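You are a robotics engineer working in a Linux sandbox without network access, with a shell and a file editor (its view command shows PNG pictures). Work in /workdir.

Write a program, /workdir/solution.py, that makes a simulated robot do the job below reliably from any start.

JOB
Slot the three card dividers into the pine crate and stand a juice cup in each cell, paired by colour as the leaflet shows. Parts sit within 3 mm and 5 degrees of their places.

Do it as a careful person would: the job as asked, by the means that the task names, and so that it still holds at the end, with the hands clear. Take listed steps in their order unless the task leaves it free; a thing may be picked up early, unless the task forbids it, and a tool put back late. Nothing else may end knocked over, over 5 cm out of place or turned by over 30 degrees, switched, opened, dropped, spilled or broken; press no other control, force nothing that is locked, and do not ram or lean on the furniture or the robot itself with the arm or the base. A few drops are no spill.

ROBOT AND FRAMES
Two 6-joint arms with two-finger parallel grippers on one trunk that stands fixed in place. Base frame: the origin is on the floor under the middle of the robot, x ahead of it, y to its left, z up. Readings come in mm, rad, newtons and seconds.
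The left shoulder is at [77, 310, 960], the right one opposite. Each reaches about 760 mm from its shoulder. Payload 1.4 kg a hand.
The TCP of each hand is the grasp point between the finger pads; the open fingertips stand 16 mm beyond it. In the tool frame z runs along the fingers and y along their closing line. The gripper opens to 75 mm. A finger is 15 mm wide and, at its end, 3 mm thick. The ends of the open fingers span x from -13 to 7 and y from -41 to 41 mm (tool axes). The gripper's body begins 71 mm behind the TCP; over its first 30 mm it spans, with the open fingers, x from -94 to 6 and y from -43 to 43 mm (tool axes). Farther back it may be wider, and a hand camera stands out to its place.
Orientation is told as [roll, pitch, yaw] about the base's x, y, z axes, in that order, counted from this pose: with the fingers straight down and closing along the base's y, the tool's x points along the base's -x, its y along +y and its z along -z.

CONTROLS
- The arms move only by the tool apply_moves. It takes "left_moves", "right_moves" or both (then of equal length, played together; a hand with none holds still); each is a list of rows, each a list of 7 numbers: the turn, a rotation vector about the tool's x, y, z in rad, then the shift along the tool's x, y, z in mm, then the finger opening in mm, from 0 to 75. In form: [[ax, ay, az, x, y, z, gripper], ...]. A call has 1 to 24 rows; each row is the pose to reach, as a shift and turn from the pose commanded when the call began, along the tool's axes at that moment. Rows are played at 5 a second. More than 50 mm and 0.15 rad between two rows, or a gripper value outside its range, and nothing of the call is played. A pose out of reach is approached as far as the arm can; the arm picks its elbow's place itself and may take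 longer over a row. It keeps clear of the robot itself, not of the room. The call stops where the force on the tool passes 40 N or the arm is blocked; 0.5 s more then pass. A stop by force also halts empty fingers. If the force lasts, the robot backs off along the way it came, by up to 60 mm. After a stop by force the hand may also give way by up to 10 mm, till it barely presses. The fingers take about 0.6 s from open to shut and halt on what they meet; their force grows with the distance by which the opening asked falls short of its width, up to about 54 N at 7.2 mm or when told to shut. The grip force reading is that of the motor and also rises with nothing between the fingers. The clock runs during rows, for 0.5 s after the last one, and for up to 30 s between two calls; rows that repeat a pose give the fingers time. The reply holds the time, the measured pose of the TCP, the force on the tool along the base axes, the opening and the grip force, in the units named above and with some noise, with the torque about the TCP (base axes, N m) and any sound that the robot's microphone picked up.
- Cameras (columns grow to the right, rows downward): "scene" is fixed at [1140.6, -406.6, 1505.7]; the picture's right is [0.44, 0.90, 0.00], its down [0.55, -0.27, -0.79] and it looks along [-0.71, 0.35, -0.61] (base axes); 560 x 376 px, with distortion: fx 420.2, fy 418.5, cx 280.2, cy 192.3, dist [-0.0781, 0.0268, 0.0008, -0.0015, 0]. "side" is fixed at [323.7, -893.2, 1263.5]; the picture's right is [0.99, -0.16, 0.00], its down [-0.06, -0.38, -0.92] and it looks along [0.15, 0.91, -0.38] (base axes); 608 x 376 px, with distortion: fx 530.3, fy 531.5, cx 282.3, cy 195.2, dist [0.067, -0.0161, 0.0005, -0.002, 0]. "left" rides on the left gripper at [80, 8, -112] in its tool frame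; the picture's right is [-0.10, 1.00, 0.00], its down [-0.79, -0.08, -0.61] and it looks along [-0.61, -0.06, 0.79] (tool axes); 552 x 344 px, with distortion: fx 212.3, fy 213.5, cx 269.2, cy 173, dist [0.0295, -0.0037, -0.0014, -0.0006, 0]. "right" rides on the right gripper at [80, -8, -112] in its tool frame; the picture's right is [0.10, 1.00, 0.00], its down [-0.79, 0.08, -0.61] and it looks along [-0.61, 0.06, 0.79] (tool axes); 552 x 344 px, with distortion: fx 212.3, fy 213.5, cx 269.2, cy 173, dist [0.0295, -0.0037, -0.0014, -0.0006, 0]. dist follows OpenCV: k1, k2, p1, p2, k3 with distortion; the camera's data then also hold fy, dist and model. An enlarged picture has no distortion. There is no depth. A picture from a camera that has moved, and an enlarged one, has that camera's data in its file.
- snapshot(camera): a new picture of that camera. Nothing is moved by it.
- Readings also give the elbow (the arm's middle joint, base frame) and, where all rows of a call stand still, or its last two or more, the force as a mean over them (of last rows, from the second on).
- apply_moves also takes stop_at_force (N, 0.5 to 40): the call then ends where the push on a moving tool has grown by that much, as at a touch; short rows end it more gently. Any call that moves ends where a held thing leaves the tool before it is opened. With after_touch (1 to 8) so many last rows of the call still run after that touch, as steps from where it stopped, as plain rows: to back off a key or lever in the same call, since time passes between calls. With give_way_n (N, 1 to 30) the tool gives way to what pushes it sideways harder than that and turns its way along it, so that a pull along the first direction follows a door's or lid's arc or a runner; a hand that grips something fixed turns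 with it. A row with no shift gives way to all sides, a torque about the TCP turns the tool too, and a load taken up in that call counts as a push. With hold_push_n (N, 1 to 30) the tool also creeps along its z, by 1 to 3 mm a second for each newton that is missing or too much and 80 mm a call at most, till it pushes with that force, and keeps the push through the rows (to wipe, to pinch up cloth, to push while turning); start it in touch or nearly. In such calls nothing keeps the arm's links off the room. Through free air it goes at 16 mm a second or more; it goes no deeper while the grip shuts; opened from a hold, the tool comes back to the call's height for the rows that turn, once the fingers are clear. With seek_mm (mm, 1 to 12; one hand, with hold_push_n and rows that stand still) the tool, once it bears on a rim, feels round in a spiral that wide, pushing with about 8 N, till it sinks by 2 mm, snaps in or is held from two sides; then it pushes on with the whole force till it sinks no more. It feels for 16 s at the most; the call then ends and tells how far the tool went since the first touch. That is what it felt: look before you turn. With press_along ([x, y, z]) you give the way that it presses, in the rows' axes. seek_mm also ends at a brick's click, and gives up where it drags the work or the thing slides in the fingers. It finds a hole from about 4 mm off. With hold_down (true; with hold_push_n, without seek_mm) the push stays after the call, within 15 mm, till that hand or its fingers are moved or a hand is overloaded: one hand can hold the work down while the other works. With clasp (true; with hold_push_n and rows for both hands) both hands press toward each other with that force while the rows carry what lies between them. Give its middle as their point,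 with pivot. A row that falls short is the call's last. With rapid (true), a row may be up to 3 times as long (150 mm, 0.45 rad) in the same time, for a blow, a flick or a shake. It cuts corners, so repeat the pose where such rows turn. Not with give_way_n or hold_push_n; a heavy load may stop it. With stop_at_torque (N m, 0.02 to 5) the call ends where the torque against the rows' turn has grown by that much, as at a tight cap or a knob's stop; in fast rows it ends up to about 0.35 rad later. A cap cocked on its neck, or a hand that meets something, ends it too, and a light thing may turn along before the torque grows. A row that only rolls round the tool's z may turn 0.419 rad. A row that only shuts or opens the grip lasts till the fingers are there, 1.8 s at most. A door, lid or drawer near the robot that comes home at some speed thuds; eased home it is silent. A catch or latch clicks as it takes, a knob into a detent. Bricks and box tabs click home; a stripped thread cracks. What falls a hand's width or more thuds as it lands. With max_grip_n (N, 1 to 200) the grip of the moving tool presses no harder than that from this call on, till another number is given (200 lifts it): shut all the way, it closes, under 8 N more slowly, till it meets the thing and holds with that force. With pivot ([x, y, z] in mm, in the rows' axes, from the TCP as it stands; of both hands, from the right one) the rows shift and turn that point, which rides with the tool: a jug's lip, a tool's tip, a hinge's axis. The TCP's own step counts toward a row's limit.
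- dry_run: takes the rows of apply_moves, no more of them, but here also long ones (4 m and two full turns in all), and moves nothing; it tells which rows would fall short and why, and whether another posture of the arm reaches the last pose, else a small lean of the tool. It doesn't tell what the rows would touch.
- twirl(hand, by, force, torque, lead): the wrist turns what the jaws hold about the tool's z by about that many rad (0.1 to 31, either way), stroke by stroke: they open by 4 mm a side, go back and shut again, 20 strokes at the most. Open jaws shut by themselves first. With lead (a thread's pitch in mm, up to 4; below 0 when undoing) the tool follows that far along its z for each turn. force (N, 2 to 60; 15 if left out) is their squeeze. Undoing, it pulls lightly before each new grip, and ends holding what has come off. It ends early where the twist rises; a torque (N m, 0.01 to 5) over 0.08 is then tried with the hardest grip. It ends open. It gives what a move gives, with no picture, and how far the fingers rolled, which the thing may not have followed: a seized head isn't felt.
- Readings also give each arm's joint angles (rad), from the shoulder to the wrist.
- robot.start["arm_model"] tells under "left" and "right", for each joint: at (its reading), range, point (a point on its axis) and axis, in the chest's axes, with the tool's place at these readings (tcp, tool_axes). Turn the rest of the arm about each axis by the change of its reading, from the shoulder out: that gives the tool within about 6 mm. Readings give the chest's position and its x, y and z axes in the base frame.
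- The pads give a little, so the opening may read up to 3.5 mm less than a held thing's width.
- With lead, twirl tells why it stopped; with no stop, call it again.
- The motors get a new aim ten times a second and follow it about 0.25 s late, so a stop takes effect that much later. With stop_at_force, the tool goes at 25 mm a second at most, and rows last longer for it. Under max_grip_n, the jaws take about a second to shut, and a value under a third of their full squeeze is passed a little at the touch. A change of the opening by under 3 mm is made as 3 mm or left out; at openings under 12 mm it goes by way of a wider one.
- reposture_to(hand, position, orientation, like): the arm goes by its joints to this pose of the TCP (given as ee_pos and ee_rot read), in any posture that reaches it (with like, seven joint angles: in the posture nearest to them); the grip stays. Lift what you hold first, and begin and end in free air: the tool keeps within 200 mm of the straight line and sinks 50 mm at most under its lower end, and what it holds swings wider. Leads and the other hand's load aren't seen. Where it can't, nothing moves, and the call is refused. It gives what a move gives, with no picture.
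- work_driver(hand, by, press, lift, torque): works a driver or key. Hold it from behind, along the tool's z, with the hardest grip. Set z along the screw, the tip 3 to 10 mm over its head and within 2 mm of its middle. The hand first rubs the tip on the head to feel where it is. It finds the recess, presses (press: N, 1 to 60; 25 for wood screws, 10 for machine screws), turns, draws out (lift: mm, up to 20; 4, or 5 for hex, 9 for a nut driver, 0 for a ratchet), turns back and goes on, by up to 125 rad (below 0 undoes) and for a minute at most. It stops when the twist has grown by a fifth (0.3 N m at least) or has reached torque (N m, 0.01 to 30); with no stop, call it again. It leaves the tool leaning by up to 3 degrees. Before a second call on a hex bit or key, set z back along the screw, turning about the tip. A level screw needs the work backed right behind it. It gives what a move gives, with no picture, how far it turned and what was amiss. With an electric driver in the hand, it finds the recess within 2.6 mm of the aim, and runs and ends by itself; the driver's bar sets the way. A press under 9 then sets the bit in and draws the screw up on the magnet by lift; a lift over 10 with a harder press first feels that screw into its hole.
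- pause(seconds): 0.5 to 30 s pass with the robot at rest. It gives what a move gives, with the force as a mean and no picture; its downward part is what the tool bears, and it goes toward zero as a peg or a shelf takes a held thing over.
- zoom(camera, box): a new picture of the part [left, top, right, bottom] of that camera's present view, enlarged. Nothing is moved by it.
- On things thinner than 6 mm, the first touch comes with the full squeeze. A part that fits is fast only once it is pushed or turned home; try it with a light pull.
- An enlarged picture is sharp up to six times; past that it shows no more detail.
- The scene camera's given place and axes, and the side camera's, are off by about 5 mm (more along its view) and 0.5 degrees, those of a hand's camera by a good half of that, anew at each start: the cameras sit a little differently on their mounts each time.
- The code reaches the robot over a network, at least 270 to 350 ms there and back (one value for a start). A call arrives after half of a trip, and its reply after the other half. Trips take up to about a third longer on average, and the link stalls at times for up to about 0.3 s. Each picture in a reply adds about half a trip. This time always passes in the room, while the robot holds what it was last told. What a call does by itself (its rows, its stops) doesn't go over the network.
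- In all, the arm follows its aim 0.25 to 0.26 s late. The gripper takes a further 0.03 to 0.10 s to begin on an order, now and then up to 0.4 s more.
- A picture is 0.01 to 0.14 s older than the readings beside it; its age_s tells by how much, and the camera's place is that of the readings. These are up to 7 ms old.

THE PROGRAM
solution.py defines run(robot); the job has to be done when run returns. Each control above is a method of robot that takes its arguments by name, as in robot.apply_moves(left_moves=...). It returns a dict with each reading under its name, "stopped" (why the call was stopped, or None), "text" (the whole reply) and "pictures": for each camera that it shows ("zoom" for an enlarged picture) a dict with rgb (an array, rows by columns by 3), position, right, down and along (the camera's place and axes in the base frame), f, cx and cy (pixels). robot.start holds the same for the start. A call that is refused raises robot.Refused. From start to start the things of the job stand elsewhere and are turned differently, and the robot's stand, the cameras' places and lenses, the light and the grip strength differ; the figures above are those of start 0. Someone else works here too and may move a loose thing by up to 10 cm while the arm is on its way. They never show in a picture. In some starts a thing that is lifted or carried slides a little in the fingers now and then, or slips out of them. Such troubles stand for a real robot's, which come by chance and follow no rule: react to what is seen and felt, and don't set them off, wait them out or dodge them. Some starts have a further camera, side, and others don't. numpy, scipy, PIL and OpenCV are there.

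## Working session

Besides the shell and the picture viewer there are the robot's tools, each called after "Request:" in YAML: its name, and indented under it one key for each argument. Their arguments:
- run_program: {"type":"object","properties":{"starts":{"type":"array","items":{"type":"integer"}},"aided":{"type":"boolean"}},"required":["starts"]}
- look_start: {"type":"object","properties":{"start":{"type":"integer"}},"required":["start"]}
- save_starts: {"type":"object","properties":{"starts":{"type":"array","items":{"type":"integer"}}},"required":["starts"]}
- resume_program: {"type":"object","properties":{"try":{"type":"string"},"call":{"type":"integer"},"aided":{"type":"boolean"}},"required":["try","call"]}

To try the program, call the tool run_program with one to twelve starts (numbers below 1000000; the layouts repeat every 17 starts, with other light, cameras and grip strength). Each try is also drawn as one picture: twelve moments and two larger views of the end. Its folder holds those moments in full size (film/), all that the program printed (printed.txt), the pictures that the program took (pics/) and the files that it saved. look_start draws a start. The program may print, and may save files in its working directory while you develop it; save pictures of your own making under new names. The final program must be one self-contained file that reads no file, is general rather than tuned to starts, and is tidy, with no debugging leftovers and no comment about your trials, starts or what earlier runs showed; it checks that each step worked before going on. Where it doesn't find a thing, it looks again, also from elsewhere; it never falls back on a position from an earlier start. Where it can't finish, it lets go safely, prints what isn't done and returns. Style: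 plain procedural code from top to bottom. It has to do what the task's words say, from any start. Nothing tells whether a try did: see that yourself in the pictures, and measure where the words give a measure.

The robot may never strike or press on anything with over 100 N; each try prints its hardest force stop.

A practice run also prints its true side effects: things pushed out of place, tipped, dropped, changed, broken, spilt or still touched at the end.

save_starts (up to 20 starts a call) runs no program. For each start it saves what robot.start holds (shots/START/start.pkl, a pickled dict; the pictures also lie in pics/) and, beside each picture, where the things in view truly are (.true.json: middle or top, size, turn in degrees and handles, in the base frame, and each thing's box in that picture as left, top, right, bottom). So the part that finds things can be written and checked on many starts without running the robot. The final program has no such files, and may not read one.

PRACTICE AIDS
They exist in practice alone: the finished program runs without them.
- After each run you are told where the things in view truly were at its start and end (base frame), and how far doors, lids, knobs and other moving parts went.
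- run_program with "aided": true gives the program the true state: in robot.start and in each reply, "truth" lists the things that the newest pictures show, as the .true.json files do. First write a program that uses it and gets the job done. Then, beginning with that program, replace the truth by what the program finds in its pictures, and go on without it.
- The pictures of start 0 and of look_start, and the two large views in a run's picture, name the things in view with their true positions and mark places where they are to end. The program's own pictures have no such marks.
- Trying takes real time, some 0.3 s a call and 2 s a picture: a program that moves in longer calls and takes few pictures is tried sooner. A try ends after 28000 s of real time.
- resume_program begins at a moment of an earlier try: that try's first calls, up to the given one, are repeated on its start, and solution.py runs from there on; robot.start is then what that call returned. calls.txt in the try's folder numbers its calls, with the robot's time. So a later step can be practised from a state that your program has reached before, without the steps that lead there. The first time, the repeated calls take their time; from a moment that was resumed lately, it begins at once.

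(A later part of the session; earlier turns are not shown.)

```bash
cd /workdir && cat dev/p5_look.py dev/p6_work.py
```

```text
# ---------------------------------------------------------------- keeping track of the things

RACK_PLACES = [shift(0, y, BOARD_TOP) for y in (60.0, 0.0, -60.0)]
CARDS = [LONG_CARD, SHORT_CARD, SHORT_CARD]


def apart(first, second):
    return np.linalg.norm(first[:2, 3] - second[:2, 3])


def rack_shape(cards):
    return joined((BOARD, np.eye(4)), *[(card["body"], card["slot"]) for card in cards if card["slot"] is not None])


def make_job(robot):
    """'seen' holds, for each arm, where it last saw a thing and how the arm then stood.
    A divider either stands in a slot of the board, or has fallen near a known pose."""
    cards = [dict(body=body, slot=slot, fallen=None) for body, slot in zip(CARDS, RACK_PLACES)]
    crate = dict(name="crate", body=CRATE, pose=None, patches=crate_patches, mark=(0, -CRATE_Y, 40),
                 half=(CRATE_X, CRATE_Y), handle=WALL, seen={})
    rack = dict(name="dividers' board", body=rack_shape(cards), pose=None, patches=rack_patches,
                mark=(0, -40, BOARD_TOP), half=(BOARD_X, BOARD_Y), handle=HOLDER_WIDTH, seen={})
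    return dict(left=make_arm(robot, "left"), right=make_arm(robot, "right"), crate=crate, rack=rack, cards=cards,
                cups=[], cups_at=None, cards_in=[], cups_in={}, recoils=[np.zeros(2)])


def expectation(arm, thing):
    """Where this arm should see the thing, and what share of the full doubt goes with that."""
    frame, then = thing["seen"].get(arm["name"], (None, None))
    if frame is None or apart(frame, thing["pose"]) > 45:
        return thing["pose"], 1.0
    moved = twist_between(then, arm["read"])
    return frame, min(1.0, 0.15 + np.linalg.norm(moved[3:]) / 200 + np.linalg.norm(moved[:3]))


def posture_doubt(arm, frame, share):
    pivot = pose(carry(inverse(frame), tool_of(arm)[:3, 3]))
    return (doubt(3, 7, pivot) + doubt((0.1, 0.1, 3), (6, 6, 0.1))) * share ** 2


def best_fit(views, body, expected, spreads, others=(), patches=()):
    """Tries ever wider doubts till the fit is good."""
    best = None
    for spread in spreads:
        fit = locate(views, body, expected, spread, others, patches)
        if best is None or fit["match"] > best["match"] + 0.04:
            best = fit
        if best["match"] > GOOD_MATCH:
            break
    return best


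def sight(arm, thing, riders=(), zoom_on=None):
    """Looks at a thing and updates its pose. Unless it is marked as loose, it stands level on the table.
    Riders are shapes near it, with poses in its frame, that hinder the view.
    Gives the view, or None if the thing isn't there."""
    frame, share = expectation(arm, thing)
    body = dict(joined((thing["body"], np.eye(4)), *[(screen(rider), place) for rider, place in riders]),
                round="colour" in thing)
    dots = thing["body"]["dots"] if zoom_on is None else zoom_on
    view = take_view(arm, carry(frame, dots), 8 + 20 * share)
    spreads = [posture_doubt(arm, frame, s) for s in ((share, 1.2) if share < 0.8 else (1.0, 1.6))]
    fit = best_fit([view], body, frame, spreads, (), patches_of(view, thing, frame))
    if fit["match"] < GOOD_MATCH and "mark" in thing:
        anywhere = spot_flat_thing(view, thing, body)
        if anywhere and anywhere["match"] > fit["match"] + 0.06:
            fit = anywhere
    if fit["match"] < FAIR_MATCH or fit["count"] < 25 \
            or not ("loose" in thing or stands_level(view, fit["pose"], frame[2, 3])):
        return None
    thing["pose"] = fit["pose"] if "loose" in thing else level_by(arm, view, fit["pose"], frame[2, 3])
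    thing["seen"][arm["name"]] = (thing["pose"], arm["read"])
    return view


def lookouts(arm):
    """High poses from which a hand's camera overlooks the table."""
    side = arm["side"]
    first = (265, 290, 1050, 0, 16) if side > 0 else (265, -230, 1050, 0, 22)
    more = [(300, 260 * side, 1030, -30 * side, 18), (290, 370 * side, 1030, 15 * side, 15),
            (370, 330 * side, 1000, -15 * side, 20), (300, 200 * side, 1020, -45 * side, 5)]
    return [tool_pose((x, y, z), heading, tilt) for x, y, z, heading, tilt in [first] + more]


def look_out(arm, index=0):
    arm["jaws"] = 75.0
    goal = lookouts(arm)[index]
    if np.linalg.norm(twist_between(tool_of(arm), goal) * (200, 200, 200, 1, 1, 1)) > 30:
        go(arm, goal, 960.0)


def find(thing, arms):
    """Searches the table for the crate or the dividers' board, from one lookout after another."""
    for index in range(5):
        for arm in arms:
            look_out(arm, index)
            fit = spot_flat_thing(take_view(arm), thing, thing["body"])
            if fit:
                thing["pose"] = levelled(fit["pose"])
                thing["seen"] = {arm["name"]: (thing["pose"], np.eye(4))}
                if sight(arm, thing):
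                    return
    raise RuntimeError("the %s was not found" % thing["name"])


def cups_wanted(job, colour):
    return 2 - sum(cell[0] == colour for cell in job["cups_in"])


def note_cups(job, found):
    """Adds newly seen cups outside the crate; they replace older sightings."""
    to_crate = inverse(job["crate"]["pose"])
    found = [cup for cup in found if (np.abs((to_crate @ cup["pose"])[:2, 3]) > job["crate"]["half"]).any()]
    older = [cup for cup in job["cups"] if all(apart(cup["pose"], new["pose"]) > 45 for new in found)]
    job["cups"] = [cup for colour in COLOURS
                   for cup in [c for c in found + older if c["colour"] == colour][:cups_wanted(job, colour)]]


def find_cups(job, index=0):
    """Looks for the cups in a whole picture, and then in an enlarged one."""
    arm = job["right"]
    look_out(arm, index)
    note_cups(job, spot_cups(take_view(arm)))
    if job["cups"]:
        job["cups_at"] = np.median([cup["pose"][:3, 3] for cup in job["cups"]], axis=0)
    if job["cups_at"] is not None:
        around = corners(np.linspace(-150, 190, 9), np.linspace(-170, 170, 9), (0, CUP_HEIGHT))
        note_cups(job, spot_cups(take_view(arm, job["cups_at"] + around)))


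# ---------------------------------------------------------------- taking hold, and sliding things nearer

PINCH_OPENING, PINCH_FORCE = 32.0, 20.0
WORK_SPOT = (340.0, 0.0, -90.0)


def dots_around(job, skip):
    things = [job["crate"], job["rack"], *job["cups"]]
    dots = [carry(thing["pose"], thing["body"]["dots"]) for thing in things if thing is not skip]
    dots += [carry(job["crate"]["pose"] @ place, CUP["dots"]) for place in job["cups_in"].values()]
    return np.concatenate(dots)


def room_round(tool, opening, dots):
    """How far, at least, the hand stays from these dots."""
    dots = carry(inverse(tool), dots)
    return min((dots @ planes[:, :3].T + planes[:, 3]).max(1).min() for planes in hand_solids(opening))


def ease_of(arm, tools, opening, dots):
    """A mark for a way to take hold: 15 where reach and room are ample, below 0 where one is lacking."""
    reach = min(reach_left(arm, tool) for tool in tools)
    if reach < -40:
        return reach
    return min(15.0, reach / 2, *[room_round(tool, opening, dots) for tool in tools])


def floor_room(job, thing, route):
    """How far the thing's footprint stays from the other things' while it slides along the route."""
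    dots = [carry(cup["pose"], circle(62, 0, 16)) for cup in job["cups"]]
    dots += [carry(other["pose"], dotted(rectangle(*other["half"], 0)))
             for other in (job["crate"], job["rack"]) if other is not thing]
    dots, stops = np.concatenate(dots), [thing["pose"]]
    for stop in route:
        stops += eased(stops[-1], stop, 30.0)
    return [(np.abs(carry(inverse(stop), dots)[:, :2]) - thing["half"]).max(1).min() for stop in stops]


def close_in(arm, thing, grip, opening, riders=(), above=34.0):
    """Brings the open fingers down the thing's z axis to the grip, a tool pose in the thing's frame,
    looking again at each stage. Fails if the thing is no longer where it was."""
    arm["jaws"] = opening
    planned, over_grip = thing["pose"], shift(z=above) @ grip
    go(arm, within_reach(arm, planned @ shift(z=41) @ over_grip))
    if not sight(arm, thing, riders) or apart(planned, thing["pose"]) > 50:
        return False
    for _ in range(3):
        planned = thing["pose"]
        if not home_in(arm, planned @ over_grip, 2.5) or not sight(arm, thing, riders):
            return False
        if apart(planned, thing["pose"]) > 25:
            return False
        if apart(planned, thing["pose"]) < 6:
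            planned = thing["pose"]
            home_in(arm, planned @ over_grip, 2.0)
            return sink(arm, planned @ grip, 7.0, planned[:3, 2]) and sight(arm, thing, riders) is not None \
                and apart(planned, thing["pose"]) < 6 and home_in(arm, thing["pose"] @ grip, 1.6)
    return False


def rise(arm, height, stride=14.0):
    start = tool_of(arm)
    straight = min(height, max(32.0, height - 40))
    return move(arm, shift(z=straight) @ start, within_reach(arm, shift(z=height) @ start), stride=stride)


def back_off(arm, opening, height=70.0):
    arm["load"] = None
    set_jaws(arm, opening)
    rise(arm, height)


def slide(arm, thing, grip, route):
    """Pinches the thing and draws it over the table through the route's poses."""
    opening, above = thing["handle"] + 24, 88 - grip[2, 3]
    if not close_in(arm, thing, grip, opening, (), above):
        back_off(arm, opening, above + 36)
        return False
    set_jaws(arm, 0.0, max_grip_n=PINCH_FORCE + thing["handle"])
    if abs(arm["opening"] - thing["handle"]) < 4:
        grip = inverse(thing["pose"]) @ tool_of(arm)
        move(arm, *[shift(z=1.5) @ stop @ grip for stop in route], stride=14.0)
        thing["pose"], thing["seen"] = levelled(tool_of(arm) @ inverse(grip)), {}
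    back_off(arm, opening, above + 36)
    return sight(arm, thing) is not None


def plan_crate_route(job):
    crate, (x, y, yaw) = job["crate"], WORK_SPOT
    options = []
    for back in (0, 15, 30):
        for aside in (0, 20, -20, 40):
            for first in (0, 60, 120):
                route = [shift(-first) @ crate["pose"], on_table(x - back, y + aside, yaw)][first == 0:]
                room = floor_room(job, crate, route)
                mark = min(min(room) - min(room[0], 20), 0) + min(room[-1] - 25, 0)
                options.append((mark - 0.05 * back - 0.15 * abs(aside) - 0.01 * first, route))
    return max(options, key=lambda option: option[0])[1]


def plan_crate_grip(job, route, arms):
    crate, height = job["crate"], CRATE_TOP - 2
    spots = [(x, WALL / 2 - CRATE_Y, heading) for x in (-72, 72) for heading in (0, 180)]
    spots += [(side * (CRATE_X - WALL / 2), -37, 90) for side in (-1, 1)]
    dots, options = dots_around(job, crate), []
    for arm in arms:
        for x, y, heading in spots:
            for tilt in (15, 25, 35):
                grip = tool_pose((x, y, height), heading, tilt)
                tools = [stop @ grip for stop in (shift(z=75) @ crate["pose"], crate["pose"], *route)]
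                options.append((ease_of(arm, tools, PINCH_OPENING, dots) - 0.1 * tilt, arm, grip))
    return max(options, key=lambda option: option[0])[1:]


def other_arm(job, arm):
    return job["right"] if arm is job["left"] else job["left"]


def bring_crate(job, arms):
    """Slides the crate, with one of these free hands, to where both hands reach all of it from above."""
    crate = job["crate"]
    for _ in range(6):
        route = plan_crate_route(job)
        if apart(crate["pose"], route[-1]) < 40 and crate["pose"][0, 3] > 290 \
                and abs(wrapped(yaw_of(crate["pose"]) - WORK_SPOT[2])) < 14:
            return
        arm, grip = plan_crate_grip(job, route, arms)
        for idle in arms:
            if idle is not arm:
                look_out(idle)
        if not slide(arm, crate, grip, route):
            find(crate, sorted(arms, key=lambda other: other is not arm))
    raise RuntimeError("the crate could not be brought within reach")
```

```bash
cd /workdir && cat dev/p7_set.py
```

```text
# ---------------------------------------------------------------- setting a held part into the crate

FACE_HOLD = dict(force=PINCH_FORCE, least=1.0, most=6.0)
EDGE_HOLD = dict(force=4.0, least=54.0, most=66.0)
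CUP_HOLD = dict(force=10.0, least=43.0, most=56.0)


def take_hold(arm, body, frame, hold):
    """Shuts the fingers on a part that stands at this pose, and tells whether they have it."""
    set_jaws(arm, 0.0, max_grip_n=hold["force"])
    tool, arm["had"] = tool_of(arm), frame
    arm["load"] = dict(hold, body=body, grip=inverse(tool) @ frame, source=tool, gauged=False, gone=False)
    return holds(arm)


def watch(job, helper, place):
    """Takes the free hand to where its camera sees this place in the crate, clear of the other hand."""
    helper["jaws"] = 75.0
    above = np.r_[(job["crate"]["pose"] @ place)[:2, 3], TABLE_Z + 240]
    goals = [tool_pose(above - spin(heading)[:3, 0] * 235, heading, 27.0)
             for heading in -helper["side"] * np.arange(65, 101, 5)]
    goal = max(goals, key=lambda tool: min(reach_left(helper, tool), 15))
    if np.linalg.norm(twist_between(tool_of(helper), goal) * (200, 200, 200, 1, 1, 1)) > 20:
        go(helper, goal, 960.0)


def contents(job, skip=None):
    return [(CUP, place) for cell, place in job["cups_in"].items() if cell != skip]


def two_views(job, arm, body, place, skip=None):
    """Both hands' views of the crate and of a part at this place (crate frame), set in one frame."""
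    crate, helper = job["crate"], other_arm(job, arm)
    own = sight(arm, crate, contents(job, skip) + [(body, place)], np.r_[CRATE["dots"], carry(place, body["dots"])])
    if own is None:
        return None
    frame, hand = crate["pose"], shape([], hand_solids(arm["opening"]))
    tool = inverse(frame) @ tool_of(arm)
    if arm["load"]:
        place = tool @ arm["load"]["grip"]
    other = sight(helper, crate, contents(job, skip) + [(body, place), (hand, tool)],
                  np.r_[CRATE["dots"], carry(place, body["dots"])])
    if other is None:
        return [own]
    other["pose"] = frame @ inverse(crate["pose"]) @ other["pose"]
    other["own"] += [planes @ inverse(tool_of(arm)) @ other["pose"] for planes in hand["solids"]]
    crate["pose"] = frame
    return [other, own]


def hindrances(job, skip=None):
    frame = job["crate"]["pose"]
    return [(job["crate"]["body"], frame)] + [(body, frame @ place) for body, place in contents(job, skip)]


def held_place(job, arm):
    return inverse(expectation(arm, job["crate"])[0]) @ tool_of(arm) @ arm["load"]["grip"]


def fit_part(views, body, expected, near, far, others):
    """The part near where it is expected, unless it clearly fits better farther off."""
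    rough = locate(views[:1], body, expected, far, others)
    fits = [locate(views, body, frame, spread, others) for frame, spread in
            ((expected, near), (expected, far), (rough["pose"], 2 * rough["spread"] + doubt(0.3, 0.5)))]
    return fits[int(np.argmax([fit["match"] - handicap for fit, handicap in zip(fits, (0, 0.025, 0.025))]))]


def gauge(job, arm):
    """Finds the held part in the hand, and gives its pose in the crate's frame, or None."""
    load = arm["load"]
    views = holds(arm) and two_views(job, arm, load["body"], held_place(job, arm))
    if not views:
        return None
    held, pivot = tool_of(arm) @ load["grip"], inverse(load["grip"])
    near = doubt((0.4, 1, 0.4), 1.0, pivot) if load["gauged"] else doubt((1.5, 3, 1.5), 4.0, pivot)
    fit = fit_part(views, load["body"], held, near, doubt((3, 8, 2), (7, 3, 7), pivot), hindrances(job))
    if fit["match"] < FAIR_MATCH:
        return None
    load["grip"], load["gauged"] = inverse(tool_of(arm)) @ fit["pose"], True
    return held_place(job, arm)


def miss_of(body, place, goal):
    """The largest miss of any of the part's edges: sideways, and in height."""
    if place is None:
        return np.inf, np.inf
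    miss = carry(place, body["dots"]) - carry(goal, body["dots"])
    return np.linalg.norm(miss[:, :2], axis=1).max(), np.abs(miss[:, 2]).max()


def tool_for(job, arm, place):
    return expectation(arm, job["crate"])[0] @ place @ inverse(arm["load"]["grip"])


def align(job, arm, goal, tolerance, limit):
    """Looks and corrects till the held part hangs at the goal (crate frame). Gives up if it misses
    by more than the limit, since something may then be in the way."""
    for _ in range(6):
        place = gauge(job, arm)
        if place is None:
            return False
        aside, in_height = miss_of(arm["load"]["body"], place, goal)
        if aside < tolerance and in_height < tolerance + 1.2:
            return True
        if max(aside, in_height) > limit or not home_in(arm, tool_for(job, arm, goal), max(0.8, tolerance / 4)):
            return False
        tolerance *= 1.12
    return False


def line_up(job, arm, goal, tolerance, limit):
    return home_in(arm, tool_for(job, arm, goal), 0.65 * tolerance) and align(job, arm, goal, tolerance, limit)


def hover(job, arm, seat, height):
    """Carries the held part over its seat, with the other hand looking on."""
    watch(job, other_arm(job, arm), seat)
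    goal = shift(z=height) @ seat
    tool = tool_for(job, arm, goal)
    return go(arm, tool, max(tool[2, 3], 900.0)) and align(job, arm, goal, 12.0, 70.0)


def foot_height(arm, tool):
    return carry(tool @ arm["load"]["grip"], arm["load"]["body"]["dots"])[:, 2].min() - TABLE_Z


def withdraw(arm, height):
    """Lifts the held part straight up till its foot is this high over the table."""
    if holds(arm):
        rise(arm, max(height - foot_height(arm, tool_of(arm)), 5.0), 8.0)


def regain_crate(job, arm, height):
    """The laden hand rises and waits aside while the free one finds the crate and brings it back if need be."""
    withdraw(arm, height)
    if not holds(arm):
        return
    helper, tool = other_arm(job, arm), tool_of(arm)
    look_out(helper)
    move(arm, within_reach(arm, pose((350.0, 210.0 * arm["side"], max(tool[2, 3], 950.0)), tool[:3, :3])))
    find(job["crate"], (helper,))
    bring_crate(job, (helper,))
    job["crate"]["seen"].pop(arm["name"], None)


def standing_place(job, views, body, place, skip=None):
    """Where a part that was let go stands in the crate, or None."""
    frame = job["crate"]["pose"]
    fit = fit_part(views, body, frame @ place, doubt(0.6, (2, 2, 0.6)), doubt(4, 6), hindrances(job, skip))
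    return inverse(frame) @ fit["pose"] if fit["match"] > FAIR_MATCH else None


def inspect(job, arm, body, place):
    for _ in range(2):
        views = two_views(job, arm, body, place)
        found = views and standing_place(job, views, body, place)
        if found is not None:
            return found
        rise(arm, 25.0)
    return None


def take_again(job, arm, body, place, grip, opening, hold):
    """Takes hold of a part that stands in the crate."""
    crate = job["crate"]
    if close_in(arm, crate, place @ grip, opening, contents(job) + [(body, place)]) \
            and take_hold(arm, body, crate["pose"] @ place, hold):
        return True
    back_off(arm, opening)
    return False


# ---------------------------------------------------------------- the dividers

CARD_PLACES = [shift(z=FLOOR), shift(PITCH / 2, 0, FLOOR) @ spin(90), shift(-PITCH / 2, 0, FLOOR) @ spin(90)]
CARD_NAMES = ["long divider", "first short divider", "second short divider"]


def face_grip(body, x=None, tilt=15.0):
    """The fingers on a card's faces, at its top edge; on a short card, clear of where it crosses the long one."""
    return tool_pose(((0 if body is LONG_CARD else -36) if x is None else x, 0, CARD_HEIGHT - 6), 0, tilt)


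def card_seat(arm, index):
    """The card's place, the way round in which this hand holds it."""
    return CARD_PLACES[index] @ spin(180 if index == 0 and arm["side"] < 0 else 0)


def plan_card_grip(job, card, frame):
    """The better of the two ways round to take a card, if its board stands at this pose."""
    dots, options = dots_around(job, job["rack"]), []
    for flip in (0, 180):
        grip = card["slot"] @ spin(flip) @ face_grip(card["body"])
        tools = [frame @ grip, shift(z=45) @ frame @ grip]
        options.append((ease_of(job["left"], tools, PINCH_OPENING, dots) - 0.01 * flip, grip))
    return max(options, key=lambda option: option[0])


def slide_rack(job, goal):
    """Draws the dividers' board by one of its nearest holders."""
    arm, rack = job["left"], job["rack"]
    dots, options = dots_around(job, rack), []
    for flip in (0, 180):
        for x in (-HOLDER_X, HOLDER_X):
            for tilt in (5, 15):
                grip = RACK_PLACES[2] @ shift(x) @ spin(flip) @ tool_pose((-3, 0, HOLDER_TOP), 0, tilt)
                tools = [stop @ grip for stop in (rack["pose"], shift(z=60) @ rack["pose"], goal)]
                options.append((ease_of(arm, tools, PINCH_OPENING + 8, dots) + 0.1 * tilt, grip))
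    if not slide(arm, rack, max(options, key=lambda option: option[0])[1], [goal]):
        find(rack, (arm,))


def draw_rack_near(job, ease_at):
    """Slides the dividers' board toward the left shoulder, as far as ease_at, a mark for its pose, asks for."""
    rack, options = job["rack"], []
    for length in range(20, 190, 15):
        for bearing in bearing_of(job["left"], rack["pose"]) + np.array([0, -20, 20]):
            goal = pose(spin(bearing)[:3, 0] * -length) @ rack["pose"]
            options.append((min(ease_at(goal), floor_room(job, rack, [goal])[-1] - 20, 7) - 0.02 * length, goal))
    rack.setdefault("home", rack["pose"])
    slide_rack(job, max(options, key=lambda option: option[0])[1])


def return_rack(job):
    rack = job["rack"]
    for _ in range(3):
        if "home" not in rack or apart(rack["pose"], rack["home"]) < 25:
            return
        away = rack["pose"][:3, 3] - rack["home"][:3, 3]
        slide_rack(job, pose(away * 10 / np.linalg.norm(away)) @ rack["home"])


def take_card(job, card):
    """Draws a card out of its slot in the board with the left hand."""
    arm, rack, body = job["left"], job["rack"], card["body"]
    for _ in range(5):
        for _ in range(3):
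            if plan_card_grip(job, card, rack["pose"])[0] <= 0:
                draw_rack_near(job, lambda frame: plan_card_grip(job, card, frame)[0])
        grip = plan_card_grip(job, card, rack["pose"])[1]
        if close_in(arm, rack, grip, PINCH_OPENING):
            card["slot"] = None
            rack["body"] = rack_shape(job["cards"])
            if take_hold(arm, body, rack["pose"] @ grip @ inverse(face_grip(body)), FACE_HOLD):
                rise(arm, 32.0, 8.0)
            return arm
        back_off(arm, PINCH_OPENING)
        find(rack, (arm,))
    raise RuntimeError("a divider could not be taken from its board")


def lower_card(job, arm, index):
    """Lowers the held card from over the crate. Tells whether it is so deep in its grooves that it can be let go."""
    body, seat = CARDS[index], card_seat(arm, index)
    if index > 0 and not (line_up(job, arm, shift(z=CARD_HEIGHT + 5) @ seat, 2.0, 15.0)
                          and sink(arm, tool_for(job, arm, shift(z=51) @ seat))):
        return False
    if not line_up(job, arm, shift(z=50) @ seat, 1.4, 8.0 if index else 15.0):
        return False
    if index == 0:
        in_grooves = shift(z=32) @ seat
        sink(arm, tool_for(job, arm, in_grooves), 4.0)
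        aside, in_height = miss_of(body, gauge(job, arm), in_grooves)
        if aside > 3.5 or in_height > 8:
            return False
    sink(arm, tool_for(job, arm, shift(z=1) @ seat), 4.0)
    aside, in_height = miss_of(body, gauge(job, arm), seat)
    return aside < 5 and in_height < 28


def insert_card(job, arm, index):
    """Slots the held card in, lets go, and takes it up again if it isn't home. Fails if it is lost."""
    body, seat = CARDS[index], card_seat(arm, index)
    for _ in range(6):
        if not holds(arm):
            return False
        if not hover(job, arm, seat, 88.0 if index else 72.0):
            regain_crate(job, arm, 105.0)
            continue
        if lower_card(job, arm, index):
            place = held_place(job, arm)
            back_off(arm, 24.0, 45.0)
            place = inspect(job, arm, body, place if place[2, 3] > FLOOR + 28 else seat)
            if max(miss_of(body, place, seat)) < 2.6:
                return True
            if place is None or not take_again(job, arm, body, place, face_grip(body), 24.0, FACE_HOLD):
                return False
        withdraw(arm, 85.0)
    raise RuntimeError("the %s would not go into its grooves" % CARD_NAMES[index])


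# ---------------------------------------------------------------- the cups

CUP_OPENING, CELL_OPENING, CELL_HEADING = 70.0, 63.0, 135.0
CELLS = [(colour, row) for row in (1, -1) for colour in COLOURS]


def cell_place(cell):
    """Seen from the label's side, the leaflet has teal on the left, yellow in the middle, orange on the right."""
    return shift((COLOURS.index(cell[0]) - 1) * PITCH, cell[1] * PITCH / 2, FLOOR) @ spin(CELL_HEADING)


def cup_grip(tilt):
    """The fingers' ends on the cup's top part, clear of the dividers when it stands in its cell."""
    return tool_pose((0, 0, CUP_HEIGHT - 13), 0, tilt) @ shift(1, 0, -8)


def cell_tilts(job, cell):
    """The tilts of the hand with which it reaches this cell."""
    seat = job["crate"]["pose"] @ cell_place(cell)
    reach = {tilt: min(reach_left(job["right"], shift(z=z) @ seat @ cup_grip(tilt)) for z in (0, 105))
             for tilt in range(15, 56, 5)}
    return [tilt for tilt in reach if reach[tilt] >= min(20, max(reach.values()))]


def plan_cup_grip(job, cup, cell):
    """Gives the mark, the heading and the tilt with which to take the cup and set it into the cell."""
    arm, dots, options = job["right"], dots_around(job, cup), []
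    spot, bearing = pose(cup["pose"][:3, 3]), bearing_of(arm, cup["pose"])
    for tilt in cell_tilts(job, cell):
        for swing in range(-75, 76, 15):
            tool = spot @ spin(bearing + swing) @ cup_grip(tilt)
            ease = ease_of(arm, [tool, shift(z=60) @ tool], CUP_OPENING, dots)
            options.append((min(ease, 9) - 0.06 * abs(tilt - 20) - 0.03 * abs(swing), bearing + swing, tilt))
    return max(options)


def take_cup(job):
    """Takes the nearest cup and tells its cell; the far row is filled first."""
    arm = job["right"]
    for attempt in range(8):
        if not job["cups"]:
            find_cups(job, attempt % 5)
            continue
        cup = min(job["cups"], key=lambda cup: np.linalg.norm(cup["pose"][:2, 3] - arm["base"][:2]))
        cell = next(cell for cell in CELLS if cell[0] == cup["colour"] and cell not in job["cups_in"])
        _, heading, tilt = plan_cup_grip(job, cup, cell)
        cup["pose"], cup["seen"] = pose(cup["pose"][:3, 3]) @ spin(heading), {}
        job["cups"] = [other for other in job["cups"] if other is not cup]
        riders = [(CUP, inverse(cup["pose"]) @ other["pose"]) for other in job["cups"]]
        if close_in(arm, cup, cup_grip(tilt), CUP_OPENING, riders) and take_hold(arm, CUP, cup["pose"], CUP_HOLD) \
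                and rise(arm, 60.0, 12.0) and holds(arm):
            return cell
        back_off(arm, CUP_OPENING)
        find_cups(job)
    raise RuntimeError("no further cup could be taken")


def release_cup(job, cell):
    """Centres the held cup on the floor of its cell, lets go, and notes where it stands.
    The aim allows for how the cups before it moved as they were let go."""
    arm, seat = job["right"], cell_place(cell)
    if not line_up(job, arm, shift(*np.clip(-np.mean(job["recoils"], axis=0), -1.2, 1.2), 1.5) @ seat, 1.2, 12.0):
        return False
    held = held_place(job, arm)
    back_off(arm, CELL_OPENING, 45.0)
    place = inspect(job, arm, CUP, seat)
    job["cups_in"][cell] = held if place is None else place
    if place is not None and apart(place, held) < 3.5:
        job["recoils"].append((place - held)[:2, 3])
    return True


def stand_cup(job, cell):
    """Sets the held cup into its cell. If it slips out, it is looked for there and on the table."""
    arm, seat = job["right"], cell_place(cell)
    for _ in range(6):
        if not holds(arm):
            break
        if not hover(job, arm, seat, 100.0):
            regain_crate(job, arm, 115.0)
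        elif home_in(arm, tool_for(job, arm, shift(z=72) @ seat), 1.5) \
                and sink(arm, tool_for(job, arm, shift(z=3) @ seat), 8.0) and release_cup(job, cell):
            return
        else:
            withdraw(arm, 106.0)
    if holds(arm):
        raise RuntimeError("a %s cup would not go into its cell" % cell[0])
    back_off(arm, CELL_OPENING, 30.0)
    place = inspect(job, arm, CUP, seat) if apart(arm["had"], job["crate"]["pose"] @ seat) < 40 else None
    if place is not None and lean_of(place) < 8:
        job["cups_in"][cell] = place
    else:
        find_cups(job)


def cup_miss(job, cell):
    return apart(job["cups_in"][cell], cell_place(cell))


def adjust_cup(job, cell):
    """Takes a cup that stands off the middle of its cell again, and centres it."""
    arm = job["right"]
    watch(job, job["left"], cell_place(cell))
    place = job["cups_in"].pop(cell)
    upright = pose(place[:3, 3]) @ spin(CELL_HEADING)
    if not take_again(job, arm, CUP, upright, cup_grip(cell_tilts(job, cell)[0]), CELL_OPENING + 4, CUP_HOLD):
        job["cups_in"][cell] = place
    elif not (rise(arm, 3.0) and release_cup(job, cell)):
        withdraw(arm, 106.0)
        stand_cup(job, cell)


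def check_cups(job):
    """Looks at all the cups in the crate from both sides, and gives the cells that are in doubt."""
    arm, middle = job["right"], shift(z=FLOOR)
    for hand in (job["left"], arm):
        watch(job, hand, middle)
    views = two_views(job, arm, shape([], []), middle)
    if views is None:
        find(job["crate"], (arm, job["left"]))
        bring_crate(job, (job["left"], arm))
        return None
    found = {cell: standing_place(job, views, CUP, place, cell) for cell, place in job["cups_in"].items()}
    job["cups_in"].update({cell: place for cell, place in found.items() if place is not None})
    return [cell for cell in found if found[cell] is None or cup_miss(job, cell) > 2.2]


def stand_cups(job):
    rounds = 0
    for _ in range(len(CELLS) + 10):
        if len(job["cups_in"]) < len(CELLS):
            cell = take_cup(job)
            stand_cup(job, cell)
            for _ in range(2):
                if cell in job["cups_in"] and cup_miss(job, cell) > 1.9:
                    adjust_cup(job, cell)
            continue
        doubtful, rounds = check_cups(job), rounds + 1
        if doubtful == []:
            return
        if rounds > 3:
            break
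        for cell in doubtful or ():
            adjust_cup(job, cell)
    raise RuntimeError("not all cups were seen to stand in the middle of their cells")
```

```bash
cd /workdir && cat dev/p8_lost.py dev/p9_run.py dev/dbg.py
```

```text
# ---------------------------------------------------------------- a divider that has slipped out

def blanked(view, things):
    """The view without the edges of these known things."""
    known = np.zeros(view["free"].shape, np.uint8)
    for body, frame in things:
        for spot in np.rint(pixels_of(view, carry(frame, outline(view, body, frame, (), 3.0)[0]))).astype(int):
            cv2.circle(known, tuple(map(int, spot)), 2, 1, -1)
    return {key: view[key] for key in view if key != "edges"} | dict(free=view["free"] & (known == 0))


def resting_poses(body, guesses):
    """Rotations and middles of a card, for rows of x, y, height of its lowest corner, yaw, slope and lean."""
    turns = Rotation.from_euler("ZYX", guesses[:, 3:], degrees=True).as_matrix()
    below = np.abs(turns[:, 2]) @ (body["half"], 1.5, CARD_HEIGHT / 2)
    return turns, guesses[:, :3] + UP * below[:, None]


def broadside(view, normals, middles):
    """The weight of a view of a card. Seen edge on, all its sides lie on one line."""
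    rays = middles - view["pose"][:3, 3]
    return 0.45 + 0.55 * ramp(np.abs((rays * normals).sum(-1)) / np.linalg.norm(rays, axis=-1), 0.1, 0.3)


def outline_merit(views, body, guesses, blur):
    """How well the card's four sides lie on edges of the pictures."""
    turns, middles = resting_poses(body, guesses)
    ends = np.array([(1, 0, 1), (-1, 0, 1), (-1, 0, -1), (1, 0, -1)]) * (body["half"], 0, CARD_HEIGHT / 2)
    ends = ends @ turns.transpose(0, 2, 1) + middles[:, None]
    side = np.repeat(np.arange(4), (10, 5, 10, 5))
    share = np.concatenate([(np.arange(n) + 0.5) / n for n in (10, 5, 10, 5)]).astype(np.float32)
    merit = 0
    for view in views:
        spots = pixels_of(view, ends).astype(np.float32)
        along = np.roll(spots, -1, axis=1) - spots
        layer = np.rint(np.arctan2(-along[..., 0], along[..., 1]) / np.pi * DIRECTIONS).astype(int) % DIRECTIONS
        edges = look_up(edge_maps(view, blur), spots[:, side] + along[:, side] * share[:, None], layer[:, side])
        merit += edges.mean(1) * broadside(view, turns[:, :, 1], middles)
    return merit / len(views)


def spot_card(views, body, near, reach, things):
    """The best fit of a card that fell from this pose, among things that are known."""
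    views, count = [blanked(view, things) for view in views], 40000
    pool = np.zeros((0, 7))
    for _ in range(15):
        guesses = np.c_[RANDOM.normal(near[:2, 3], reach, (count, 2)),
                        TABLE_Z + RANDOM.choice([0, BOARD_TOP, BOARD_TOP, 22], count),
                        RANDOM.normal(yaw_of(near), reach / 4, count),
                        RANDOM.uniform(-28, 28, count) * (RANDOM.random(count) < 0.5),
                        RANDOM.uniform(-90, 90, count)]
        pool = np.r_[pool, np.c_[guesses, outline_merit(views, body, guesses, 3.0)]]
        pool = pool[np.argsort(-pool[:, 6])[:1500]]
    for keep, step, blur in ((1500, 1.0, 3.0), (700, 0.7, 3.0), (400, 0.5, 1.6), (250, 0.35, 1.6), (150, 0.2, 1.6)):
        guesses = pool[np.argsort(-pool[:, 6])[:keep], :6]
        for _ in range(2):
            brood = guesses[:, None] + RANDOM.normal(0, step * np.array([3, 3, 3, 2, 2, 5]), (keep, 20, 6))
            brood[:, 0] = guesses
            merit = outline_merit(views, body, brood.reshape(-1, 6), blur).reshape(keep, 20)
            guesses = brood[np.arange(keep), merit.argmax(1)]
        pool = np.c_[guesses, merit.max(1)]
    frames = []
    for rotation, middle in zip(*resting_poses(body, pool[np.argsort(-pool[:, 6]), :6])):
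        frame = pose(middle, rotation)
        if len(frames) < 4 and all(max(miss_of(body, frame, other)) > 8 for other in frames):
            frames.append(frame)
    fits = [locate(views, body, frame @ pose(rotation=turn((flip, 0, 0))) @ shift(z=-CARD_HEIGHT / 2),
                   doubt(1.5, 2, shift(z=CARD_HEIGHT / 2)), things) for frame in frames for flip in (0, np.pi)]
    for fit in fits:
        frame = fit["pose"]
        weight = np.mean([broadside(view, frame[:3, 1], carry(frame, (0, 0, CARD_HEIGHT / 2))) for view in views])
        fit["merit"] = fit["match"] * np.sqrt(weight) + 0.015 * frame[2, 2]
    return max(fits, key=lambda fit: fit["merit"])


def search_card(job, arm, card):
    """Looks from three sides at where the card fell. The crate or the board, whichever is nearer,
    sets the views in one frame. Gives that thing and the card's pose, or None for it."""
    anchor, other = sorted((job["crate"], job["rack"]), key=lambda thing: apart(thing["pose"], card["fallen"]))
    spot, views, arm["jaws"] = levelled(card["fallen"]), [], 75.0
    around = carry(spot, corners(np.linspace(-160, 160, 7), np.linspace(-160, 160, 7), (0,)))
    look_out(other_arm(job, arm))
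    for heading in bearing_of(arm, spot) + np.array([-45, 45, 0]):
        go(arm, within_reach(arm, tool_pose(spot[:3, 3] + spin(heading)[:3, :3] @ (-50, 0, 230), heading, 5)), 960.0)
        view = sight(arm, anchor, (), np.r_[carry(inverse(anchor["pose"]), around), anchor["body"]["dots"]])
        if view:
            views.append(dict(view, pose=inverse(anchor["pose"]) @ view["pose"]))
    if len(views) < 2:
        find(anchor, (arm,))
        return anchor, None
    views = [dict(view, pose=anchor["pose"] @ view["pose"]) for view in views]
    things, best = [(thing["body"], thing["pose"]) for thing in (anchor, other)], None
    for reach in (30.0, 45.0, 75.0):
        fit = spot_card(views, card["body"], card["fallen"], reach, things)
        best = fit if best is None or fit["merit"] > best["merit"] else best
    return anchor, best["pose"] if best["merit"] > FAIR_MATCH else None


def plan_face_grip(job, arm, index, frame, dots):
    """The best way to take a card at this pose by its faces, and to slot it in from that hold.
    Gives the mark, the card's pose turned the way of the hand, and the grip."""
    body, seat, options = CARDS[index], job["crate"]["pose"] @ card_seat(arm, index), []
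    for x, fault in ((-36, 0), (36, 1)) if index else ((0, 0), (-18, 1), (18, 1), (-58, 2), (58, 2)):
        for tilt in (5, 15, 28):
            grip = face_grip(body, x, tilt)
            at_seat = min(reach_left(arm, shift(z=z) @ seat @ grip) for z in (0, 90)) / 2
            for base in (frame, frame @ spin(180)):
                ease = ease_of(arm, [base @ grip, base @ shift(z=45) @ grip], PINCH_OPENING, dots)
                options.append((min(ease, at_seat, 10) - 0.7 * fault - 0.08 * abs(tilt - 15), base, grip))
    return max(options, key=lambda option: option[0])


def plan_edge_grip(arm, index, frame, dots):
    """The best way to come down on both long edges of a lying card. Gives the mark, a frame whose z is the way
    of approach and whose origin is at the height of the card's lower edge, and the grip just above that edge."""
    across = frame[:3, 2]
    slope = np.degrees(np.arcsin(across[2]))
    askew = np.clip(slope, -23, 23)
    axes = spin(np.degrees(np.arctan2(across[1], across[0])) - 90) @ roll(slope - askew)
    options = []
    for x in (0, -15, 15, -55, 55, -72, 72, -88, 88) if index == 0 else (-22, 22, -12, 12, -32, 32, -48, 48):
        base = pose(carry(frame, (x, 0, CARD_HEIGHT / 2))) @ axes @ shift(z=-31 * abs(np.sin(np.radians(askew))))
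        for heading in (0, 180):
            for tilt in (0, 12):
                grip = tool_pose((0, 0, 7), heading, tilt) @ shift(3, 0, -16)
                tools = [base @ shift(z=z) @ grip for z in (-7, 30, 60)]
                options.append((min(ease_of(arm, tools, 75.0, dots), 9) - 0.03 * abs(x - 0) - 0.1 * tilt, base, grip))
    return max(options, key=lambda option: option[0])


def loose_thing(base, *placed):
    """Shapes at these poses, as one thing to close in on along the z axis of the base."""
    return dict(loose=True, pose=base, seen={}, body=joined(*[(body, inverse(base) @ at) for body, at in placed]))


def between_postures(arm):
    """A pose in free air from which the wrist can turn either way."""
    heading = -22.0 * arm["side"]
    return tool_pose(arm["base"] + spin(heading)[:3, :3] @ (350, 0, 15), heading, 40)


def hand_over(job, giver, index):
    """The hand that has the card by its edges shows it upright to the other, which takes it by its faces.
    Gives the hand that had the card last."""
    taker, body, to_tool = other_arm(job, giver), CARDS[index], inverse(giver["load"]["grip"])
    hand = [carry(to_tool, hull) for hull in gripper_hulls(CARD_HEIGHT)]
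    dots = dotted([(a, b) for hull in hand for a in hull for b in hull], 10.0)
    frames = [shift(385, 0, 885) @ spin(yaw) @ roll(lean) for yaw in range(0, 360, 8) for lean in range(-30, 31, 6)]
    frame = max(frames, key=lambda frame: min(reach_left(giver, frame @ to_tool), 70) - lean_of(frame)
                - 0.3 * abs(wrapped(2 * (yaw_of(frame) - bearing_of(taker, frame)))))
    _, base, grip = plan_face_grip(job, taker, index, frame, carry(frame, dots))
    side = np.sign(carry(inverse(base) @ frame @ to_tool, (0, 0, -100))[1])
    look_out(taker)
    if not (go(giver, between_postures(giver), 930.0) and move(giver, frame @ to_tool, stride=24.0)):
        return giver
    for attempt in range(4):
        card = loose_thing(base, (body, frame), (shape([], hand_solids(CARD_HEIGHT)), frame @ to_tool))
        taker["jaws"] = 75.0
        go(taker, within_reach(taker, base @ tool_pose((grip[0, 3], -side * 65, 115 + 10 * attempt), side * 35, 15)))
        if sight(taker, card) and close_in(taker, card, shift(y=side) @ grip, PINCH_OPENING) \
                and take_hold(taker, body, card["pose"], FACE_HOLD):
            giver["load"] = None
            set_jaws(giver, 75.0)
            move(giver, tool_of(giver) @ shift(z=-45), between_postures(giver), stride=18.0)
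            return taker
        back_off(taker, PINCH_OPENING, 50.0)
        if not (set_jaws(giver, 0.0) and holds(giver)):
            look_out(taker)
            return giver
    raise RuntimeError("a divider could not be passed to the other hand")


def recover_card(job, card, index):
    """Picks up a fallen card. Gives the hand that had it last, or None if there is no way to take it now."""
    arm, body, rack = job["left" if card["fallen"][1, 3] > -60 else "right"], card["body"], job["rack"]
    anchor, frame = search_card(job, arm, card)
    if frame is None:
        return None
    dots = dots_around(job, None)
    by_faces = lean_of(frame) < 48
    ease, base, grip = plan_face_grip(job, arm, index, frame, dots) if by_faces \
        else plan_edge_grip(arm, index, frame, dots)
    if ease < -4:
        return None
    opening = PINCH_OPENING if by_faces else 75.0
    thing = loose_thing(base, (body, frame), (anchor["body"] if by_faces else screen(anchor["body"]), anchor["pose"]))
    if not close_in(arm, thing, grip, opening, (), 34.0 if by_faces else 55.0):
        back_off(arm, opening, 90.0)
        return None
    if not by_faces:
        feel_down(arm, 15.0, thing["pose"][:3, 2])
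    held = thing["pose"] if by_faces else thing["pose"] @ inverse(base) @ frame
    if take_hold(arm, body, held, FACE_HOLD if by_faces else EDGE_HOLD):
        withdraw(arm, 100.0)
    return hand_over(job, arm, index) if holds(arm) and not by_faces else arm


def fit_card(job, index):
    """Gets a card of the right kind into its place. One that can't be picked up now lets its twin go first."""
    for _ in range(8):
        card = next(card for card in job["cards"] if card["body"] is CARDS[index])
        others = [other for other in job["cards"] if other is not card]
        arm = take_card(job, card) if card["slot"] is not None else recover_card(job, card, index)
        if arm is None:
            job["cards"] = others + [card]
        elif insert_card(job, arm, index):
            job["cards"] = others
            job["cards_in"].append((CARDS[index], CARD_PLACES[index]))
            job["crate"]["body"] = joined((CRATE, np.eye(4)), *job["cards_in"])
            return
        else:
            card["fallen"], arm["load"] = arm["had"], None
            rise(arm, 40.0)
            if 180 - lean_of(tool_of(arm)) > 45:
                move(arm, between_postures(arm))
    raise RuntimeError("the %s fell and could not be picked up" % CARD_NAMES[index])


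# ---------------------------------------------------------------- the job

def do_job(job):
    left, right = job["left"], job["right"]
    look_out(left)
    look_out(right)
    find(job["crate"], (left, right))
    find(job["rack"], (left,))
    find_cups(job)
    bring_crate(job, (left, right))
    look_out(right)
    if left["name"] not in job["crate"]["seen"]:
        find(job["crate"], (left,))
    for index in range(len(CARDS)):
        fit_card(job, index)
    look_out(right)
    return_rack(job)
    look_out(left)
    find_cups(job)
    stand_cups(job)


def let_go(arm):
    """Sets down what the hand still holds where it took it, and takes the hand clear."""
    if holds(arm):
        source = arm["load"]["source"]
        go(arm, shift(z=30) @ source, 940.0)
        sink(arm, shift(z=-foot_height(arm, source)) @ source)
    back_off(arm, min(arm["opening"] + 14, 75.0))
    look_out(arm)


def run(robot):
    job = make_job(robot)
    try:
        do_job(job)
    except (RuntimeError, robot.Refused) as trouble:
        for arm in sorted((job["left"], job["right"]), key=holds):
            let_go(arm)
        missing = CARD_NAMES[len(job["cards_in"]):] \
            + ["%s cup" % cell[0] for cell in CELLS if cell not in job["cups_in"]]
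        print("Not done: %s. Not in the crate: %s." % (trouble, ", ".join(missing) or "nothing"))


# ======== development only
import pickle, time, os, traceback
np.set_printoptions(suppress=True, precision=1, linewidth=200)
_LOG = open('log.txt', 'w'); _N = [0]; _TRUTH = {}; _T0 = time.time(); _JOB = [None]; _CALL = [0]
def log(*a): print(*a, file=_LOG, flush=True)
def _p(T): return f"({T[0,3]:.1f},{T[1,3]:.1f},{T[2,3]:.1f} r{np.degrees(turn_of(T))})"
def _w(T): return f"({T[0,3]:.0f},{T[1,3]:.0f},{T[2,3]:.0f} y{yaw_of(T):.1f})"
def _t(T): return f"({T[0,3]:.0f},{T[1,3]:.0f},{T[2,3]:.0f} h{heading_of(T):.0f} t{180-lean_of(T):.0f})"
class _Spy:
    def __init__(s, r): s._r = r; s.start = r.start; s.Refused = r.Refused
    def __getattr__(s, n):
        f = getattr(s._r, n)
        def g(**k):
            r = f(**k); _CALL[0] += 1
            if r.get('truth'): _TRUTH['now'] = r['truth']
            if r.get('stopped'): log('   !! STOP', _CALL[0], r['stopped'][:70], r.get('left_ee_pos'), r.get('right_ee_pos'), r.get('left_opening'), r.get('right_opening'), r['text'][:0].replace('\n', ' | '))
            for l in r['text'].split('\n'):
                if 'sound' in l.lower() or 'hear' in l.lower(): log('   !! ', _CALL[0], l[:200])
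            if n == 'apply_moves': _TRUTH['last'] = r
            return r
        return g
_best_fit = best_fit; _fit_part = fit_part
def best_fit(views, body, expected, spreads, others=(), patches=()):
    return _note(_best_fit(views, body, expected, spreads, others, patches), views, body, expected, spreads, others)
def fit_part(views, body, expected, near, far, others):
    return _note(_fit_part(views, body, expected, near, far, others), views, body, expected, [near, far], others)
def _note(fit, views, body, expected, spreads, others):
    _N[0] += 1
    ims = []
    for v in views:
        im = v['rgb'][:, :, ::-1].copy()
        for u in pixels_of(v, carry(fit['pose'], outline(v, body, fit['pose'], others, 7)[0])):
            cv2.circle(im, (int(round(u[0])), int(round(u[1]))), 0, (255, 255, 0), -1)
        ims.append(im)
    cv2.imwrite(f'f{_N[0]:03d}.jpg', np.hstack(ims), [1, 93])
    d = twist_between(expected, fit['pose'])
    log(f"      f{_N[0]} c{_CALL[0]} m{fit['match']:.2f} col{fit['colour']:.2f} n{fit['count']} d{np.degrees(d[:3])}{d[3:]}")
    if _KEEP or fit['match'] < 0.47: pickle.dump(dict(views=[{k: x for k, x in v.items() if k not in ('log', 'edges', 'colours')} for v in views], body=body, expected=expected, spreads=spreads, others=others, fit=fit), open(f'f{_N[0]:03d}.pkl', 'wb'))
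    return fit
_KEEP = False
def _wrap(name, after=None, before=None):
    f = globals()[name]
    def g(*a, **k):
        if before: log(before(*a, **k))
        r = f(*a, **k)
        if after: log(after(r, *a, **k))
        return r
    globals()[name] = g
_wrap('sight', lambda r, arm, th, *a, **k: f"    sight {arm['name']} {th.get('name', 'card')} {'OK' if r else 'FAILED'} {(_p if 'loose' in th else _w)(th['pose'])} tool{_t(tool_of(arm))} slant{np.degrees(turn_of(arm['slant']))} lift{arm['lift']:.1f}")
_wrap('gauge', lambda r, job, arm: f"  gauge {_p(r) if r is not None else None} grip{_p(arm['load']['grip']@spin(0))} F{np.array(_TRUTH['last'][arm['name']+'_wrist_force'])} op{arm['opening']:.1f}")
_wrap('standing_place', lambda r, *a, **k: f"  inspect {_p(r) if r is not None else None}")
_wrap('set_jaws', lambda r, arm, o, **k: f"  jaws {arm['name']} {o} -> {arm['opening']:.1f} c{_CALL[0]} grip {_TRUTH['last'][arm['name']+'_grip_force']} F{np.array(_TRUTH['last'][arm['name']+'_wrist_force'])}")
_wrap('home_in', lambda r, arm, goal, *a: f"    home c{_CALL[0]} {r} miss{twist_between(tool_of(arm), goal) * (57.3,57.3,57.3,1,1,1)} reach{reach_left(arm, goal):.0f}")
_wrap('sink', lambda r, arm, goal, *a: f"    sink c{_CALL[0]} {r} miss{(tool_of(arm)[:3,3]-goal[:3,3])} F{np.array(_TRUTH['last'][arm['name']+'_wrist_force'])}")
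_wrap('plan_cup_grip', lambda r, job, cup, cell: f"  plan {cell} {_w(cup['pose'])} {np.array(r)}")
_wrap('note_cups', lambda r, job, found: '  cups ' + ' '.join(f"{c['colour'][0]}({c['pose'][0,3]:.0f},{c['pose'][1,3]:.0f}){c['merit']:.2f}" for c in job['cups']) + f' of {len(found)}')
_wrap('slide', lambda r, arm, th, grip, route: f"slide done {r}", lambda arm, th, grip, route: f"slide c{_CALL[0]} {arm['name']} {th['name']} grip{_t(grip)} " + ' '.join(_w(s) for s in route))
_wrap('find', None, lambda th, arms: f"find c{_CALL[0]} {th['name']}")
_wrap('search_card', lambda r, job, arm, card: f"search_card {r[0]['name']} {None if r[1] is None else _p(r[1])} lean {None if r[1] is None else round(lean_of(r[1]))} truth {[(t['centre'], t['tilt']) for t in _TRUTH.get('now', []) if t['name'].endswith('divider')]} mid {None if r[1] is None else carry(r[1], (0, 0, 31))}")
def _spot_log(r, views, body, near, reach, things):
    _note(dict(r, colour=r['merit']), views, body, near, [], things); return f"   spot_card merit {r['merit']:.2f} {_p(r['pose'])}"
_wrap('spot_card', _spot_log)
_wrap('plan_face_grip', lambda r, *a: f"  plan_face {r[0]:.1f} {_p(r[1])} grip{_t(r[2])}")
_wrap('plan_edge_grip', lambda r, *a: f"  plan_edge {r[0]:.1f} {_p(r[1])} grip{_t(r[2])}")
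_wrap('feel_down', lambda r, arm, *a: f"  felt c{_CALL[0]} {_p(tool_of(arm))} F{arm['force']}", lambda arm, *a: f"  feel_down c{_CALL[0]} {_p(tool_of(arm))} F{arm['force']}")
_wrap('withdraw', None, lambda arm, h: f"withdraw c{_CALL[0]} {h} holds {holds(arm)}")
for _n in ('take_card', 'insert_card', 'take_cup', 'stand_cup', 'lower_card', 'adjust_cup', 'check_cups', 'take_again', 'regain_crate', 'recover_card', 'hand_over', 'fit_card'):
    if _n in globals(): _wrap(_n, None, lambda job, *a, _n=_n: f"{_n} c{_CALL[0]} {[x for x in a if isinstance(x, (int, tuple, str))]} t={time.time()-_T0:.0f}")
_run = run
def run(robot):
    try: _run(_Spy(robot))
    except Exception: log(traceback.format_exc()); raise
    log(f'end t={time.time()-_T0:.0f} calls {_CALL[0]} fits {_N[0]}')
```

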